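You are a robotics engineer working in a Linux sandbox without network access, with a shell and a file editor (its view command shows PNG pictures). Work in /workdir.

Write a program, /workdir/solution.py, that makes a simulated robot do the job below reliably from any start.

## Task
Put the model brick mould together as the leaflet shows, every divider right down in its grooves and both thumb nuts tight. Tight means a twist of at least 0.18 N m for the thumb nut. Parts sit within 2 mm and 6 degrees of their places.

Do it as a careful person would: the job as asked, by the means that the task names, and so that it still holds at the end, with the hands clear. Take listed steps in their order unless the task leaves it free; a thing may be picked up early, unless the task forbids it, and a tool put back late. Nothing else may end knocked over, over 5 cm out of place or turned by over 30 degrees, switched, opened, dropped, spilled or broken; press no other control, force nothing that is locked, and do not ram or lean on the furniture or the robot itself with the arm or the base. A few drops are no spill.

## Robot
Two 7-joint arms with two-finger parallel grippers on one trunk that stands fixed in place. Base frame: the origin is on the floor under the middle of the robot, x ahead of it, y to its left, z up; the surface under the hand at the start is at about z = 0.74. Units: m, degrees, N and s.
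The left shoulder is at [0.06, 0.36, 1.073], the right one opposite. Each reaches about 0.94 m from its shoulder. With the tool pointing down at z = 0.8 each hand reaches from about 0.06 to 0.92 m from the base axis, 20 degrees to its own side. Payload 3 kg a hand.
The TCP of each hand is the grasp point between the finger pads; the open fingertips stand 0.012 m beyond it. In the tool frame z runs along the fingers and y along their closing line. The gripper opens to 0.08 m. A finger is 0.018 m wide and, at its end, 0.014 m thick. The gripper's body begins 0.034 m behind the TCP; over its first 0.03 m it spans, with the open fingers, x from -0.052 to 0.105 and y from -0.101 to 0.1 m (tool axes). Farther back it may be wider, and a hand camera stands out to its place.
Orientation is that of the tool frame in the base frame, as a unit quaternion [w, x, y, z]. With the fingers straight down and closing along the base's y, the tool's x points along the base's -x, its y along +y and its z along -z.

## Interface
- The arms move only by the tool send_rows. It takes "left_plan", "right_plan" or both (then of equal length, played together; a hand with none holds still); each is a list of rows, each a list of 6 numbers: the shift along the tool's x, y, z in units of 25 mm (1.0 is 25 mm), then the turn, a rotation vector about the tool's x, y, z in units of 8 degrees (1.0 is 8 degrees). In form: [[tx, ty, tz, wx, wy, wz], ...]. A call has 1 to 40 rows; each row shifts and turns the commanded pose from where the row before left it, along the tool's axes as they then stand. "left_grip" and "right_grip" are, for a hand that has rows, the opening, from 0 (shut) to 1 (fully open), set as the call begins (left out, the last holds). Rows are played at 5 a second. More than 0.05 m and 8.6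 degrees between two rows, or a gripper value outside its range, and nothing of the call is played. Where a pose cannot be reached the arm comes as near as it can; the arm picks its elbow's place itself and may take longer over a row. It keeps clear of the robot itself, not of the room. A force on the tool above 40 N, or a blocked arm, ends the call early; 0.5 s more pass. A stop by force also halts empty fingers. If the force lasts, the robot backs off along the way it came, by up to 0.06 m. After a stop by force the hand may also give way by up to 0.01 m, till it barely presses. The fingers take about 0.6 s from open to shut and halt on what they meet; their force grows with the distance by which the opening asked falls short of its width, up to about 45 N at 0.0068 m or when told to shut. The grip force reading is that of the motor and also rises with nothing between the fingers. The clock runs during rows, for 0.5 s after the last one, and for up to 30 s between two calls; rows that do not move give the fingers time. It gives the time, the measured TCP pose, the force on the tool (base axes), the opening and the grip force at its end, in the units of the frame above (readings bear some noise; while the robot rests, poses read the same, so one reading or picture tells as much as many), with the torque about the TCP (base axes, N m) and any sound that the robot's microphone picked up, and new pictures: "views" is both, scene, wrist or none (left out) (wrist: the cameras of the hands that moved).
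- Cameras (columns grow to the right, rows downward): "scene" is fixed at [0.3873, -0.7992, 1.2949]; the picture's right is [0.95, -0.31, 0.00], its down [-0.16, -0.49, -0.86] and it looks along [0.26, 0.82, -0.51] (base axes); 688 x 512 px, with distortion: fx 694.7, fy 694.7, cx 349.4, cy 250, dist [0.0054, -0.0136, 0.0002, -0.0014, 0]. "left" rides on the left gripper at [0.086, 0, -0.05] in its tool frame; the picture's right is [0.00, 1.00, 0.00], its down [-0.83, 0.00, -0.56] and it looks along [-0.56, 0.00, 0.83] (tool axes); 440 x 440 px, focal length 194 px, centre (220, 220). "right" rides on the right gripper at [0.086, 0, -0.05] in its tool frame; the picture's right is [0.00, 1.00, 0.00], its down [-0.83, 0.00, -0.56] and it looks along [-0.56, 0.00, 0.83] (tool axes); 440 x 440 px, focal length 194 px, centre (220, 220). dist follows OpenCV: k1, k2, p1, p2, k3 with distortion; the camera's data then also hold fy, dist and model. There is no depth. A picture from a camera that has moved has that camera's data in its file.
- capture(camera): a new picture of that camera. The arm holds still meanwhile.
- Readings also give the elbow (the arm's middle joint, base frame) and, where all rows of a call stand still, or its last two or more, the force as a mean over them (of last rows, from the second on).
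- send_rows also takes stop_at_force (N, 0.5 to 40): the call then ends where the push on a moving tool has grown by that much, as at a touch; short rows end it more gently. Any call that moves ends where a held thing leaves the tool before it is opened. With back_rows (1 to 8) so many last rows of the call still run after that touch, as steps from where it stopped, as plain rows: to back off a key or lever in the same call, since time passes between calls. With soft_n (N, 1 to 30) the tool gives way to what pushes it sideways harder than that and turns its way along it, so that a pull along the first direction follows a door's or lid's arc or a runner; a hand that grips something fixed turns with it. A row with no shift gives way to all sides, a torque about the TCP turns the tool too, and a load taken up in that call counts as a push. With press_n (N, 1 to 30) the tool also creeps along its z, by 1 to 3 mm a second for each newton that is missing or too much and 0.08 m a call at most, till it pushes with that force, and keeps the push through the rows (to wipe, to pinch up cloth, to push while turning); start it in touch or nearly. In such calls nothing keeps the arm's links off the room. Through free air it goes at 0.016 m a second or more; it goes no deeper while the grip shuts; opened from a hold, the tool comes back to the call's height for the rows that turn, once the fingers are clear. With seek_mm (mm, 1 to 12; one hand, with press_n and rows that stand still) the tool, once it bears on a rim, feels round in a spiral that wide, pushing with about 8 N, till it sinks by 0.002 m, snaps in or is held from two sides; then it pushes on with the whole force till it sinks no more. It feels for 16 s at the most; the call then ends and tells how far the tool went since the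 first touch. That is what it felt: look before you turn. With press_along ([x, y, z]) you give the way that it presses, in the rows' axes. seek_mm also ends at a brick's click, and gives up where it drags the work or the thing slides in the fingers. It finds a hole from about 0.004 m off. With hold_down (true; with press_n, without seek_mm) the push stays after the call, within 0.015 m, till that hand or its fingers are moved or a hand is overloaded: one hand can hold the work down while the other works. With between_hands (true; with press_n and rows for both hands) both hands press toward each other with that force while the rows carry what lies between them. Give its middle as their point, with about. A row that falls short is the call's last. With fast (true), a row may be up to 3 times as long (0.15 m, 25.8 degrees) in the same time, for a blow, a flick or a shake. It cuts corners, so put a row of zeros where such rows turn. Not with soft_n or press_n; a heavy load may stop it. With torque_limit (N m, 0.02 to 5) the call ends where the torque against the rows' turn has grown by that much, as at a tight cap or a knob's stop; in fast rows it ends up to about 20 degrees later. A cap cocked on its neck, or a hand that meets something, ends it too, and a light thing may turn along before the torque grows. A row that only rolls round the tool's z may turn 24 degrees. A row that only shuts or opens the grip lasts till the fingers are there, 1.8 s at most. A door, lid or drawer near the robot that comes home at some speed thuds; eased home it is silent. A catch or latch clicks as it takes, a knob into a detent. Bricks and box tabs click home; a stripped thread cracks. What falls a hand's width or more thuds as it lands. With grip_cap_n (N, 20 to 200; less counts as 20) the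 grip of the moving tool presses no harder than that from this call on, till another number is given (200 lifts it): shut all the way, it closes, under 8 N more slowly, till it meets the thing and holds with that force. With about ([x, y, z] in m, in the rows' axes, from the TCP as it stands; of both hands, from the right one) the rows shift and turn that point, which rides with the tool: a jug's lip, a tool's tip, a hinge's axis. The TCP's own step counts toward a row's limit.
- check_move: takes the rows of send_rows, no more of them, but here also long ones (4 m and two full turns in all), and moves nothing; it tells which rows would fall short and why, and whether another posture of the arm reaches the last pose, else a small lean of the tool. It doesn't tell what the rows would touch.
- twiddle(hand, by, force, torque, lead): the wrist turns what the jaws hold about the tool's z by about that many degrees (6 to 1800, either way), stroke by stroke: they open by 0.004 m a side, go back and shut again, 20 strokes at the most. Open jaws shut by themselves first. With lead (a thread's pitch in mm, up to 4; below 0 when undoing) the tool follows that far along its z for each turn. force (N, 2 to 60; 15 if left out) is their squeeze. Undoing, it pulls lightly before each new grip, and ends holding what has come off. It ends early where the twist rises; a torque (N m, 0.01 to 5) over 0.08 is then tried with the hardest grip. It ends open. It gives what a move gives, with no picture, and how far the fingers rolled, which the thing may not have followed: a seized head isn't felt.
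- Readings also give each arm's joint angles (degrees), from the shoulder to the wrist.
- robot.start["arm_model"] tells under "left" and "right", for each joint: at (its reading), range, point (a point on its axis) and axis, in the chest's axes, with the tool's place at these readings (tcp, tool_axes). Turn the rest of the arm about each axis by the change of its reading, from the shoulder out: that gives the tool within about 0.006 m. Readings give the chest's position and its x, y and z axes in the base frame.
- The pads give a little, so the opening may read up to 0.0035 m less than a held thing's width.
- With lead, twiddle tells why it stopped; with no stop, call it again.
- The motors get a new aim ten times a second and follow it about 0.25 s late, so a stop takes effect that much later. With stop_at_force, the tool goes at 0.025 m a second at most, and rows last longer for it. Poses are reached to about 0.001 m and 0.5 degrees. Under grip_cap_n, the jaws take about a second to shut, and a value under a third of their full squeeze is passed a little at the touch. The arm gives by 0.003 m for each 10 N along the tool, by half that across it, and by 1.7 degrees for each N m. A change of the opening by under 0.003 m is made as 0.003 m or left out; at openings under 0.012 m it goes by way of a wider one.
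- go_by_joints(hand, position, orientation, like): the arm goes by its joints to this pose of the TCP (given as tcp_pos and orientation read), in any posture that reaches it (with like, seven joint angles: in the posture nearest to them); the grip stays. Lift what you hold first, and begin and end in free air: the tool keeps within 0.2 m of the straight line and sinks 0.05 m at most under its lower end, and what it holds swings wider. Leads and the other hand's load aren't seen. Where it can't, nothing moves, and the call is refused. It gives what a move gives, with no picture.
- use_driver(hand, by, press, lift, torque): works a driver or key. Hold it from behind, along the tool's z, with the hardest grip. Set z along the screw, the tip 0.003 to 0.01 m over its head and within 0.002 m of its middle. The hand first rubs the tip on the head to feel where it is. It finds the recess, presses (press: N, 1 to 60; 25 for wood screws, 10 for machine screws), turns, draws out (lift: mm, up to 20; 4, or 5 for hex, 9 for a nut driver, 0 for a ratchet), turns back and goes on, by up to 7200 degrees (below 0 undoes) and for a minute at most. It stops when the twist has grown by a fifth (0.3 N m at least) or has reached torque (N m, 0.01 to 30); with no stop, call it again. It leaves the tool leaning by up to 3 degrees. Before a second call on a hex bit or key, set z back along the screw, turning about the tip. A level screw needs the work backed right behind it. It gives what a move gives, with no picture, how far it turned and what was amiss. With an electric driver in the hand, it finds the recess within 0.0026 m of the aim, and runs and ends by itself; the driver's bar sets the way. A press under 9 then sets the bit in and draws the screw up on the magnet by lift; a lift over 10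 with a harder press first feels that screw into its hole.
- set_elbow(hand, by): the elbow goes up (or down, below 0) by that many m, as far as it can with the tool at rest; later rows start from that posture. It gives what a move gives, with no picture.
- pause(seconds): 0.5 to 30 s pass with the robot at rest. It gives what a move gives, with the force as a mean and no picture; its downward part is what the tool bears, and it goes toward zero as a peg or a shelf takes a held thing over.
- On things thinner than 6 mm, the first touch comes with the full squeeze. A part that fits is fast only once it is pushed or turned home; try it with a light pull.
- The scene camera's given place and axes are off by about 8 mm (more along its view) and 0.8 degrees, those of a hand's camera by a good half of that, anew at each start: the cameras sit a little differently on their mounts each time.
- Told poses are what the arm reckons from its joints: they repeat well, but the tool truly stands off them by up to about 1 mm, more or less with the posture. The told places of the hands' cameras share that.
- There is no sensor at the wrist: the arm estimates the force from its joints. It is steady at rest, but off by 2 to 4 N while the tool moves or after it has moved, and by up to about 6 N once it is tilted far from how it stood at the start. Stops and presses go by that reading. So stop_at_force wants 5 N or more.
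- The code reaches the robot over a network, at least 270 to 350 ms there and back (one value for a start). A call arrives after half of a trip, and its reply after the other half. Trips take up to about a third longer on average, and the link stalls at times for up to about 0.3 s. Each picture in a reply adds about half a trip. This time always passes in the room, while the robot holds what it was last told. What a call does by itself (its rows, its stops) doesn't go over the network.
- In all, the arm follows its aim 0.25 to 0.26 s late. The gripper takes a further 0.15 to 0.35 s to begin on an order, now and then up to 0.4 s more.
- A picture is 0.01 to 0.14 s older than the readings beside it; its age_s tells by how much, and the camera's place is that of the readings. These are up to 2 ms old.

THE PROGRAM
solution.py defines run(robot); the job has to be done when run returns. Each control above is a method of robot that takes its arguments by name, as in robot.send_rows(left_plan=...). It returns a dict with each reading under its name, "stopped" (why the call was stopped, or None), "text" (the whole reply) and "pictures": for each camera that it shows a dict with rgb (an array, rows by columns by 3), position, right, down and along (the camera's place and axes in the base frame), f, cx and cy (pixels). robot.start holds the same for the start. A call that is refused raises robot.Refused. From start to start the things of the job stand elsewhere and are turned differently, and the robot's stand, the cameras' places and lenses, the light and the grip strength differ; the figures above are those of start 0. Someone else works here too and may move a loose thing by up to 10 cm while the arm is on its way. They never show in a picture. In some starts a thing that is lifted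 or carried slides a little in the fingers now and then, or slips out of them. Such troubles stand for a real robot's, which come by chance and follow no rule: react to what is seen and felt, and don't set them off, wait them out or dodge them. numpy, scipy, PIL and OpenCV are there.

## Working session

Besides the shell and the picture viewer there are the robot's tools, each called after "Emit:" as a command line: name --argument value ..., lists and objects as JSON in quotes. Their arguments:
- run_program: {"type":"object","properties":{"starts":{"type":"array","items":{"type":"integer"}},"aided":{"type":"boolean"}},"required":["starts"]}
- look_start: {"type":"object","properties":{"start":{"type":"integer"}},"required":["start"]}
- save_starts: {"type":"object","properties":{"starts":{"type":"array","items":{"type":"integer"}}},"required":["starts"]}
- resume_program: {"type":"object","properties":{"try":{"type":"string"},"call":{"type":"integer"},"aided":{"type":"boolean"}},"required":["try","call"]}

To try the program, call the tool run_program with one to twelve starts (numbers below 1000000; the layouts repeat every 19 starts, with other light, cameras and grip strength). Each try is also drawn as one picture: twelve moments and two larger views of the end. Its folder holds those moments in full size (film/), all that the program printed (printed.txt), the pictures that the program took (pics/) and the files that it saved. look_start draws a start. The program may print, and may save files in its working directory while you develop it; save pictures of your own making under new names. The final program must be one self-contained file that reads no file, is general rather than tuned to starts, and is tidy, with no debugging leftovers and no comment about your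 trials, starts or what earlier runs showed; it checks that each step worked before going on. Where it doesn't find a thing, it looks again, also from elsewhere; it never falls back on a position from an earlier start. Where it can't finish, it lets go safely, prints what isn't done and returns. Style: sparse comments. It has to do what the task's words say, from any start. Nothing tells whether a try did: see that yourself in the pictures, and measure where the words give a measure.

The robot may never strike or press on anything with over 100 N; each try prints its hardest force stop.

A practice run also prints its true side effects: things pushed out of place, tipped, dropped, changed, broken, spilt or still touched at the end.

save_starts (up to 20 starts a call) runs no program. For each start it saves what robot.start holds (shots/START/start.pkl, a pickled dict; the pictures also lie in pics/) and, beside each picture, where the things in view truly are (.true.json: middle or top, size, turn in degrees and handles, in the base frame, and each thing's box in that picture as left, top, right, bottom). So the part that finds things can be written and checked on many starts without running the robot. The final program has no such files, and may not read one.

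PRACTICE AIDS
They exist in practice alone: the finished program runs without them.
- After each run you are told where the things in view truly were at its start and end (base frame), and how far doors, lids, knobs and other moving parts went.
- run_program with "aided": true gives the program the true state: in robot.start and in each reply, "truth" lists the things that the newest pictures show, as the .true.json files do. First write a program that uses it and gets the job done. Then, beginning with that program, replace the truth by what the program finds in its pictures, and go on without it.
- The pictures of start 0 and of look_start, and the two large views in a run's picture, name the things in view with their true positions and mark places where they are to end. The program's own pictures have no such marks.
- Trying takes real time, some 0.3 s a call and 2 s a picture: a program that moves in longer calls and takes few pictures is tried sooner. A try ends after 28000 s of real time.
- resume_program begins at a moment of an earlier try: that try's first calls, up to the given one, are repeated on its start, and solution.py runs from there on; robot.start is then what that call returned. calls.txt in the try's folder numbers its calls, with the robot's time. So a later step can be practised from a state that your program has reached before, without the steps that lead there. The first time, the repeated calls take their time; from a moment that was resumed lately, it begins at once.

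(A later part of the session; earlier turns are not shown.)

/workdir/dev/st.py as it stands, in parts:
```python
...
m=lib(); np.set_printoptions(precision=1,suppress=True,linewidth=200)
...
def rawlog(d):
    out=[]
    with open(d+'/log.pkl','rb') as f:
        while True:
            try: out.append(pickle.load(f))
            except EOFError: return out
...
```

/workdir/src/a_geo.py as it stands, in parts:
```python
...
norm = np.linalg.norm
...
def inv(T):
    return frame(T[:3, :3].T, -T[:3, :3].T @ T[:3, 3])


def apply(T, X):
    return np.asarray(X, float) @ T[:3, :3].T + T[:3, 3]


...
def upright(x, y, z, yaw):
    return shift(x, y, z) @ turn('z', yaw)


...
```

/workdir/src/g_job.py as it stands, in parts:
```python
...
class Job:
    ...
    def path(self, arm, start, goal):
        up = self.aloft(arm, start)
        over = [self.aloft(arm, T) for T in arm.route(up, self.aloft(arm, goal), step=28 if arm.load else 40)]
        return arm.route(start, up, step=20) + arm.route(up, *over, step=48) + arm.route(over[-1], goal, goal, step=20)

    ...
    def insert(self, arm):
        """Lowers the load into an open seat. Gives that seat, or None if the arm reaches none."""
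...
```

Emit:
run_program --starts '[63,64,65,66]' --aided true

```text
start 63: the program ran to its end; ended at 1214 s after 348 calls; force stops 1, the hardest at 40 N; side effects: none; picture: runs/025_start63/film.png
truly, at the start (base frame, m): mould plate middle [0.67, 0.072, 0.768], turned -70.0 degrees; slotted spine middle [0.795, 0.347, 0.764], turned -89.0 degrees; mould divider middle [0.589, 0.405, 0.769], turned -89.0 degrees; mould divider middle [0.591, 0.285, 0.769], turned -89.0 degrees; mould divider middle [0.654, 0.406, 0.769], turned -89.0 degrees; mould divider middle [0.656, 0.286, 0.769], turned -89.0 degrees; mould divider middle [0.72, 0.347, 0.769], turned -89.0 degrees; side rail middle [0.75, -0.22, 0.762], turned -90.0 degrees; clamp bar middle [0.635, -0.13, 0.752], turned -90.0 degrees; side rail middle [0.815, -0.22, 0.762], turned -90.0 degrees; clamp bar middle [0.635, -0.19, 0.752], turned -90.0 degrees; thumb nut middle [0.6, -0.255, 0.761], turned -90.0 degrees; thumb nut middle [0.66, -0.305, 0.761], turned -90.0 degrees; divider parts board middle [0.7, 0.346, 0.75], turned -89.0 degrees; clamp parts board middle [0.71, -0.22, 0.744], turned -90.0 degrees
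truly, at the end (base frame, m): mould plate middle [0.668, 0.07, 0.768], turned -74.0 degrees; slotted spine middle [0.668, 0.07, 0.767], turned -73.0 degrees; mould divider middle [0.646, 0.143, 0.777], turned -164.0 degrees; mould divider middle [0.679, 0.034, 0.777], turned -163.0 degrees; mould divider middle [0.69, -0.003, 0.778], turned -164.0 degrees; mould divider middle [0.668, 0.07, 0.777], turned -163.0 degrees; mould divider middle [0.657, 0.106, 0.777], turned -163.0 degrees; side rail middle [0.644, 0.063, 0.767], turned -74.0 degrees; clamp bar middle [0.696, -0.023, 0.782], turned -74.0 degrees; side rail middle [0.692, 0.077, 0.767], turned 106.0 degrees; clamp bar middle [0.64, 0.163, 0.782], turned -74.0 degrees; thumb nut middle [0.696, -0.023, 0.8], turned -110.0 degrees; thumb nut middle [0.641, 0.163, 0.8], turned -89.0 degrees; divider parts board middle [0.7, 0.346, 0.75], turned -89.0 degrees; clamp parts board middle [0.71, -0.22, 0.744], turned -90.0 degrees
The mould is together and both nuts are tight.

start 64: the program ran to its end; ended at 2568 s after 776 calls; force stops 0; side effects: none; picture: runs/025_start64/film.png
truly, at the start (base frame, m): mould plate middle [0.666, -0.028, 0.768], turned -77.0 degrees; slotted spine middle [0.773, 0.258, 0.764], turned -93.0 degrees; mould divider middle [0.572, 0.328, 0.769], turned -93.0 degrees; mould divider middle [0.566, 0.208, 0.769], turned -93.0 degrees; mould divider middle [0.636, 0.325, 0.769], turned -93.0 degrees; mould divider middle [0.631, 0.205, 0.769], turned -93.0 degrees; mould divider middle [0.698, 0.262, 0.769], turned -93.0 degrees; side rail middle [0.755, -0.336, 0.762], turned -91.0 degrees; clamp bar middle [0.642, -0.244, 0.752], turned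 -91.0 degrees; side rail middle [0.82, -0.337, 0.762], turned -91.0 degrees; clamp bar middle [0.641, -0.304, 0.752], turned -91.0 degrees; thumb nut middle [0.605, -0.368, 0.761], turned -91.0 degrees; thumb nut middle [0.664, -0.419, 0.761], turned -91.0 degrees; divider parts board middle [0.678, 0.263, 0.75], turned -93.0 degrees; clamp parts board middle [0.715, -0.335, 0.744], turned -91.0 degrees
truly, at the end (base frame, m): mould plate middle [0.655, -0.042, 0.768], turned -109.0 degrees; slotted spine middle [0.655, -0.042, 0.767], turned -109.0 degrees; mould divider middle [0.611, -0.096, 0.772], turned -175.0 degrees; mould divider middle [0.667, -0.006, 0.778], turned 162.0 degrees; mould divider middle [0.679, 0.03, 0.778], turned 162.0 degrees; mould divider middle [0.655, -0.042, 0.778], turned 162.0 degrees; mould divider middle [0.643, -0.078, 0.777], turned 160.0 degrees; side rail middle [0.614, -0.031, 0.764], turned -105.0 degrees; clamp bar middle [0.687, 0.05, 0.78], turned -109.0 degrees; side rail middle [0.679, -0.05, 0.767], turned 71.0 degrees; clamp bar middle [0.624, -0.134, 0.779], turned -109.0 degrees; thumb nut middle [0.624, -0.133, 0.799], turned 77.0 degrees; thumb nut middle [0.664, -0.419, 0.761], turned -91.0 degrees; clamp parts board middle [0.715, -0.335, 0.744], turned -91.0 degrees; divider parts board middle [0.678, 0.263, 0.75], turned -93.0 degrees; sealed plaster tub middle [0.985, 0.565, 0.803], turned -75.0 degrees
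the nut is not right down
the nut is not right down
the nut is not in its seat
the nut is not in its seat
the nut is not in its seat
the nut is not in its seat
the nut is not in its seat
the nut is out of reach
the nut is not in its seat
the nut is not in its seat
the nut is not in its seat
the nut is out of reach
Giving up: the nut could not be fitted
Not done: nut, nut

start 65: the program ran to its end; ended at 1495 s after 695 calls; force stops 0; side effects: none; picture: runs/025_start65/film.png
truly, at the start (base frame, m): mould plate middle [0.715, 0.05, 0.768], turned -97.0 degrees; slotted spine middle [0.824, 0.344, 0.764], turned -90.0 degrees; mould divider middle [0.619, 0.404, 0.769], turned -90.0 degrees; mould divider middle [0.619, 0.284, 0.769], turned -90.0 degrees; mould divider middle [0.684, 0.404, 0.769], turned -90.0 degrees; mould divider middle [0.684, 0.284, 0.769], turned -90.0 degrees; mould divider middle [0.749, 0.344, 0.769], turned -90.0 degrees; side rail middle [0.8, -0.22, 0.762], turned -90.0 degrees; clamp bar middle [0.685, -0.13, 0.752], turned -90.0 degrees; side rail middle [0.875, -0.238, 0.762], turned -95.0 degrees; clamp bar middle [0.685, -0.19, 0.752], turned -90.0 degrees; thumb nut middle [0.65, -0.255, 0.761], turned -90.0 degrees; thumb nut middle [0.71, -0.305, 0.761], turned -90.0 degrees; clamp parts board middle [0.76, -0.22, 0.744], turned -90.0 degrees; divider parts board middle [0.729, 0.344, 0.75], turned -90.0 degrees
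truly, at the end (base frame, m): mould plate middle [0.714, 0.05, 0.768], turned -97.0 degrees; slotted spine middle [0.715, 0.05, 0.767], turned -97.0 degrees; mould divider middle [0.724, 0.125, 0.777], turned 173.0 degrees; mould divider middle [0.71, 0.012, 0.777], turned 173.0 degrees; mould divider middle [0.719, 0.088, 0.777], turned 173.0 degrees; mould divider middle [0.705, -0.025, 0.777], turned 173.0 degrees; mould divider middle [0.715, 0.05, 0.777], turned 173.0 degrees; side rail middle [0.69, 0.053, 0.767], turned -97.0 degrees; clamp bar middle [0.703, -0.045, 0.782], turned -97.0 degrees; side rail middle [0.739, 0.047, 0.767], turned 83.0 degrees; clamp bar middle [0.727, 0.147, 0.782], turned 83.0 degrees; thumb nut middle [0.703, -0.046, 0.8], turned -80.0 degrees; thumb nut middle [0.47, 0.029, 0.754], turned -171.0 degrees; divider parts board middle [0.729, 0.344, 0.75], turned -90.0 degrees; clamp parts board middle [0.76, -0.22, 0.744], turned -90.0 degrees
the nut has been moved
the nut was missed in the other hand
the left hand did not get there
the left hand did not get there
the left hand did not get there
the left hand did not get there
the left hand did not get there
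the left hand did not get there
the left hand did not get there
the left hand did not get there
the left hand did not get there
Giving up: the nut could not be fitted
Not done: nut

start 66: the program ran to its end; ended at 2432 s after 534 calls; force stops 0; side effects: none; picture: runs/025_start66/film.png
truly, at the start (base frame, m): mould plate middle [0.689, 0.1, 0.768], turned -100.0 degrees; slotted spine middle [0.794, 0.392, 0.764], turned -92.0 degrees; mould divider middle [0.591, 0.458, 0.769], turned -92.0 degrees; mould divider middle [0.587, 0.339, 0.769], turned -92.0 degrees; mould divider middle [0.656, 0.456, 0.769], turned -92.0 degrees; mould divider middle [0.652, 0.336, 0.769], turned -92.0 degrees; mould divider middle [0.719, 0.394, 0.769], turned -92.0 degrees; side rail middle [0.754, -0.169, 0.762], turned -90.0 degrees; clamp bar middle [0.64, -0.079, 0.752], turned -90.0 degrees; side rail middle [0.819, -0.17, 0.762], turned -90.0 degrees; clamp bar middle [0.639, -0.139, 0.752], turned -90.0 degrees; thumb nut middle [0.604, -0.203, 0.761], turned -90.0 degrees; thumb nut middle [0.663, -0.254, 0.761], turned -90.0 degrees; clamp parts board middle [0.714, -0.169, 0.744], turned -90.0 degrees; divider parts board middle [0.699, 0.395, 0.75], turned -92.0 degrees; mould leaflet middle [0.975, 0.115, 0.873], turned -90.0 degrees
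truly, at the end (base frame, m): mould plate middle [0.689, 0.116, 0.768], turned -111.0 degrees; slotted spine middle [0.689, 0.116, 0.767], turned -110.0 degrees; mould divider middle [0.715, 0.187, 0.777], turned 159.0 degrees; mould divider middle [0.676, 0.08, 0.777], turned 159.0 degrees; mould divider middle [0.702, 0.152, 0.777], turned 159.0 degrees; mould divider middle [0.662, 0.045, 0.777], turned 159.0 degrees; mould divider middle [0.689, 0.116, 0.777], turned 159.0 degrees; side rail middle [0.665, 0.125, 0.767], turned -111.0 degrees; clamp bar middle [0.654, 0.025, 0.782], turned -111.0 degrees; side rail middle [0.712, 0.107, 0.767], turned 69.0 degrees; clamp bar middle [0.724, 0.207, 0.782], turned -111.0 degrees; thumb nut middle [0.654, 0.025, 0.8], turned -139.0 degrees; thumb nut middle [0.723, 0.206, 0.8], turned -86.0 degrees; divider parts board middle [0.699, 0.395, 0.75], turned -92.0 degrees; clamp parts board middle [0.714, -0.169, 0.744], turned -90.0 degrees
the spine slipped out of the fingers
the spine slipped out of the fingers
the rail is not in its seat
the rail was missed
the rail was missed
the nut is not right down
The mould is together and both nuts are tight.
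```

```bash
cd /workdir; for d in runs/025_*; do echo $d; grep -h "^TEST\|twiddle.*\(rose\|hard\)\|judge nut" $d/dbg.txt | cut -c1-170; done
```

```text
runs/025_start63
  twiddle 869.60 249.00 the twist at the wrist rose to the torque asked for [699.1 -23.3 814.5]
judge nut 299 [ 0.1 -0.1 -0.9  2.4 -0.7 -0. ] apart 1.2 q [0.41] | plate err [-0.8 -0.3 -0.3] rel err [ 0.5 -0.3 -0.3] true [96.7  0.2 58.1]
  twiddle 1132.40 594.00 the twist at the wrist rose to the torque asked for [639.1 161.4 814.5]
judge nut 328 [-0.3 -0.2 -0.7  0.2 -1.7  0. ] apart 1.0 q [0.49] | plate err [ 0.6 -0.2 -0.8] rel err [-0.4  0.5  0.1] true [-96.8  -0.7  57.9]
TEST left [-72.0, -107.0] [-73.0, -110.0] None []
TEST left [-73.0, -85.0] [-74.0, -89.0] None []
runs/025_start64
  twiddle 871.40 734.00 the twist at the wrist rose to the torque asked for [ 683.9 -123.8  811.6]
judge nut 313 [-0.2 -0.6 -2.3  1.1  1.2  0. ] apart 2.5 q [0.5] | plate err [ 0.4 -0.4  0. ] rel err [-0.3 -0.7 -0.7] true [97.   0.1 57.1]
  twiddle 946.90 220.00 it turns too hard, or the strokes slip, at about 0.38 N m [ 680.7 -127.2  812.4]
judge nut 329 [-0.1 -0.5 -2.1 -2.9  1.3  0. ] apart 2.4 q [0.34] | plate err [ 0.4 -1.1  0.1] rel err [-0.4 -0.3 -0.5] true [97.3 -0.1 57.1]
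  twiddle 1185.60 554.00 it turns too hard, or the strokes slip, at about 0.41 N m [ 653.5 -137.1  817.3]
judge nut 356 [-0.4  0.6 -5.  -2.7 -2.1 -0. ] apart 5.2 q [-0.24] | plate err [-1.8  0.8 -0. ] rel err [194.   -0.1  -3.3] true [-97.4   0.7  57. ]
  twiddle 1363.80 215.00 the twist at the wrist rose to the torque asked for [ 650.6 -135.3  812.2]
judge nut 415 [-0.2  0.3  2.4 -0.9  3.2 -0. ] apart 2.6 q [-0.31] | plate err [ 1.2 -0.7 -0.2] rel err [-194.     1.4    4.1] true [96.9 -1.1 57. ]
  twiddle 1545.40 200.00 it turns too hard, or the strokes slip, at about 0.42 N m [ 645.5 -135.9  812.5]
judge nut 472 [ 0.8 -0.3  2.3 -0.8  1.7 -0. ] apart 2.6 q [-0.26] | plate err [-0.5  1.   0. ] rel err [194.1  -1.5   3.9] true [-96.3   1.2  57.1]
  twiddle 1716.70 189.00 the twist at the wrist rose to the torque asked for [ 642.2 -136.2  811.2]
judge nut 529 [-0.4  0.2  2.3  2.1 -1.6 -0. ] apart 2.5 q [-0.27] | plate err [ 0.9 -0.3 -0.4] rel err [-194.     1.2    4. ] true [96.7 -1.  57. ]
  twiddle 1912.20 406.00 the twist at the wrist rose to the torque asked for [ 637.5 -134.2  814.9]
  twiddle 2129.70 240.00 the twist at the wrist rose to the torque asked for [ 632.3 -133.1  811.9]
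  twiddle 2308.70 194.00 it turns too hard, or the strokes slip, at about 0.42 N m [ 626.2 -133.7  814.5]
judge nut 703 [-0.2 -0.1 -0.9 -1.4 -1.5 -0. ] apart 1.1 q [-0.38] | plate err [-1.8  0.2  0.3] rel err [193.8  -1.6   0.8] true [-97.    1.5  57. ]
  twiddle 2474.90 74.00 the twist at the wrist rose to the torque asked for [ 625.3 -133.4  811.8]
runs/025_start65
  twiddle 824.10 271.00 the twist at the wrist rose to the torque asked for [703.  -46.2 813.1]
judge nut 311 [ 0.  -0.6 -0.5 -0.3 -2.1  0. ] apart 1.0 q [0.38] | plate err [-0.3  0.2 -0. ] rel err [ 0.4 -1.3  0.2] true [96.6  0.7 58. ]
runs/025_start66
  twiddle 1136.00 221.00 the twist at the wrist rose to the torque asked for [672.7   4.2 814.3]
judge nut 431 [ 0.3  0.4 -0.8 -1.5  1.5 -0. ] apart 1.3 q [0.46] | plate err [-0.7 -0.6 -1. ] rel err [ 0.7  0.1 -0.3] true [-97.4   0.3  58.2]
judge nut 489 [-0.1  0.3 -0.7 -2.1  0.1  0. ] apart 1.1 q [0.59] | plate err [-1.7  0.5  0.5] rel err [-0.  -0.  -0.1] true [96.9  0.3 58.1]
  twiddle 2355.30 202.00 the twist at the wrist rose to the torque asked for [721.4 205.3 816.5]
judge nut 515 [-0.6 -0.5 -0.5  2.1 -1.2  0. ] apart 1.4 q [0.58] | plate err [-0.9  1.1  0.6] rel err [-0.2 -0.6  0. ] true [96.7  0.1 58.2]
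TEST left [-110.0, -131.0] [-110.0, -138.0] None []
TEST left [-110.0, -85.0] [-111.0, -86.0] None []
```

```bash
cd /workdir; n=$(grep -n "^== nut" runs/025_start64/dbg.txt | head -1 | cut -d: -f1); sed -n "$((n-3)),$((n+32))p" runs/025_start64/dbg.txt | cut -c1-190; python3 - <<'EOF'
import sys; sys.path.insert(0,'/workdir/dev')
from st import *
L=rawlog('/workdir/runs/025_start64')
for i,(n,k,r) in enumerate(L):
    if 295<i<360 and r.get('truth') and n=='capture' and i in (298,300,303,313,327,329,354,356):
        P=[t for t in r['truth'] if t['name']=='mould plate']
        if not P: continue
        T=m.upright(*np.array(P[0]['centre'])*1000,P[0]['yaw'])
        print(i,P[0]['centre'],P[0]['yaw'],[(t['name'][-4:],m.apply(m.inv(T),np.array(t['centre'])*1000).round().astype(int).tolist(),t.get('tilt')) for t in r['truth'] if t['name'][-3:] in('ail','bar','nut') and np.linalg.norm(np.array(t['centre'])-P[0]['centre'])<0.13])
EOF
```

```text
  plate [-0.2  0.1 -0.1  0.   0.  -0. ] q 0.46 | plate err [-0.1 -0.7 -0.1] rel err [ 1.1 -0.   0.7] true [96.5  0.8 40. ]
  depth [ 0.6  0.8 -0. ] F [-1.3, -1.2, 8.4]
judge bar 277 [ 0.8  0.4 -0.7 -0.1  0.1 -0. ] apart 1.2 q [0.45] | plate err [-0.2 -0.9 -0.3] rel err [0.1 0.2 0.1] true [96.6  0.6 39.9]
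== nut right direct 626.60
pick nut right 281 True q 0.72 [ 0.7 -0.2  0.   0.   0.   0. ] hand [ 603.1 -368.7  773.2   56.    -0.    -0. ] open 41.40 [ 0.  -0.  25.5]
  near q 0.58 0.65 [-0.4 -1.2  0.1  0.  -0.   0. ] [-0.4 -0.9  0.1  0.  -0.   0. ]
  shut -0.41 25.50
  load 290 [-0.1 -0.  -1.   0.   2.4 -0. ] q 0.55
  plate [ 0.2 -0.1  0.1 -0.   0.   0.1] q 0.36 | plate err [ 0.  -1.1 -0.2] rel err [ 0.8 -0.3  0.7] true [118.1 -12.7  84. ]
  load 293 [-0.2  0.3 -0.9 -0.1  2.3  0. ] q 0.51
  plate [ 0.   0.3 -0.  -0.  -0.  -0.1] q 0.36 | plate err [ 0.1 -0.8 -0.3] rel err [-0.3  0.1 -0.1] true [97.3 -0.6 72. ]
  stop right 659.10 [-0.5 -0.4  9.9] [1.2, 0.2, 2.8] 25.50 stopped in row 8 (right hand): the force on the tool changed by as much as was asked; the  
  load 296 [-0.2  0.2 -0.8 -0.2  4.2  0. ] q 0.49
  plate [ 0.1 -0.5  0.1 -0.  -0.  -0.1] q 0.36 | plate err [ 0.1 -1.3 -0.2] rel err [-0.   0.2  0.1] true [97.3 -0.4 66. ]
  depth [ 0.2 -0.1  7.4] F [1.2, 0.2, 2.8]
  twiddle 728.20 1080.00 None [ 686.3 -123.5  817.4]
  twiddle 798.90 900.00 None [ 686.  -123.2  816. ]
  twiddle 871.40 734.00 the twist at the wrist rose to the torque asked for [ 683.9 -123.8  811.6]
mould [663.  -29.9 741.8] -78.33 0.6131209 0.24
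judge nut 313 [-0.2 -0.6 -2.3  1.1  1.2  0. ] apart 2.5 q [0.5] | plate err [ 0.4 -0.4  0. ] rel err [-0.3 -0.7 -0.7] true [97.   0.1 57.1]
!! the nut is not right down
== nut right direct 897.60
pick nut right 317 False q 0.55 [ 1.  -0.3  2.4 -1.1  0.8 -0. ] hand [ 682.7 -124.6  810.3   71.8   -0.3   -1.6] open 41.40 [ 0.   0.  25.5]
  near q 0.46 0.48 [-0.8  0.2 -2.3 -1.4 -5.  -0. ] [-0.1  0.2 -1.9  1.5 -0.   0. ]
  shut -0.29 25.60
  twiddle 946.90 220.00 it turns too hard, or the strokes slip, at about 0.38 N m [ 680.7 -127.2  812.4]
judge nut 329 [-0.1 -0.5 -2.1 -2.9  1.3  0. ] apart 2.4 q [0.34] | plate err [ 0.4 -1.1  0.1] rel err [-0.4 -0.3 -0.5] true [97.3 -0.1 57.1]
!! the nut is not right down
== nut right direct 955.60
pick nut right 333 False q 0.66 [ 0.4 -0.5  2.2  2.4  2.1 -0. ] hand [ 679.2 -128.4  810.6   69.6    3.1    0.2] open 41.40 [ 0.   0.  25.5]
  near q 0.44 0.50 [ 0.4 -0.5 -1.7  0.2 -0.5  0. ] [ 0.2  0.4 -1.9  0.9 -0.3 -0. ]
  shut 0.25 25.60
  twiddle 1036.10 900.00 None [ 669.5 -131.3  817. ]
  twiddle 1109.30 900.00 None [ 660.  -138.9  818.8]
  twiddle 1185.60 554.00 it turns too hard, or the strokes slip, at about 0.41 N m [ 653.5 -137.1  817.3]
mould [661.1 -41.6 742.3] 85.48 0.58579904 0.22
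313 [0.664, -0.029, 0.768] -78.0 [('rail', [3, -42, -4], 90), (' bar', [-96, 1, 12], 8), ('rail', [0, 25, -1], 0), (' bar', [98, 0, 11], 8), (' nut', [97, 0, 31], 0)]
329 [0.664, -0.032, 0.768] -81.0 [('rail', [3, -42, -4], 90), (' bar', [-96, -1, 12], 8), ('rail', [0, 25, -1], 0), (' bar', [97, 1, 11], 8), (' nut', [97, 1, 31], 0)]
356 [0.663, -0.04, 0.768] -95.0 [('rail', [4, -43, -4], 90), (' bar', [-96, 0, 12], 8), ('rail', [1, 25, -1], 0), (' bar', [97, 0, 11], 8), (' nut', [97, -1, 31], 0)]
```

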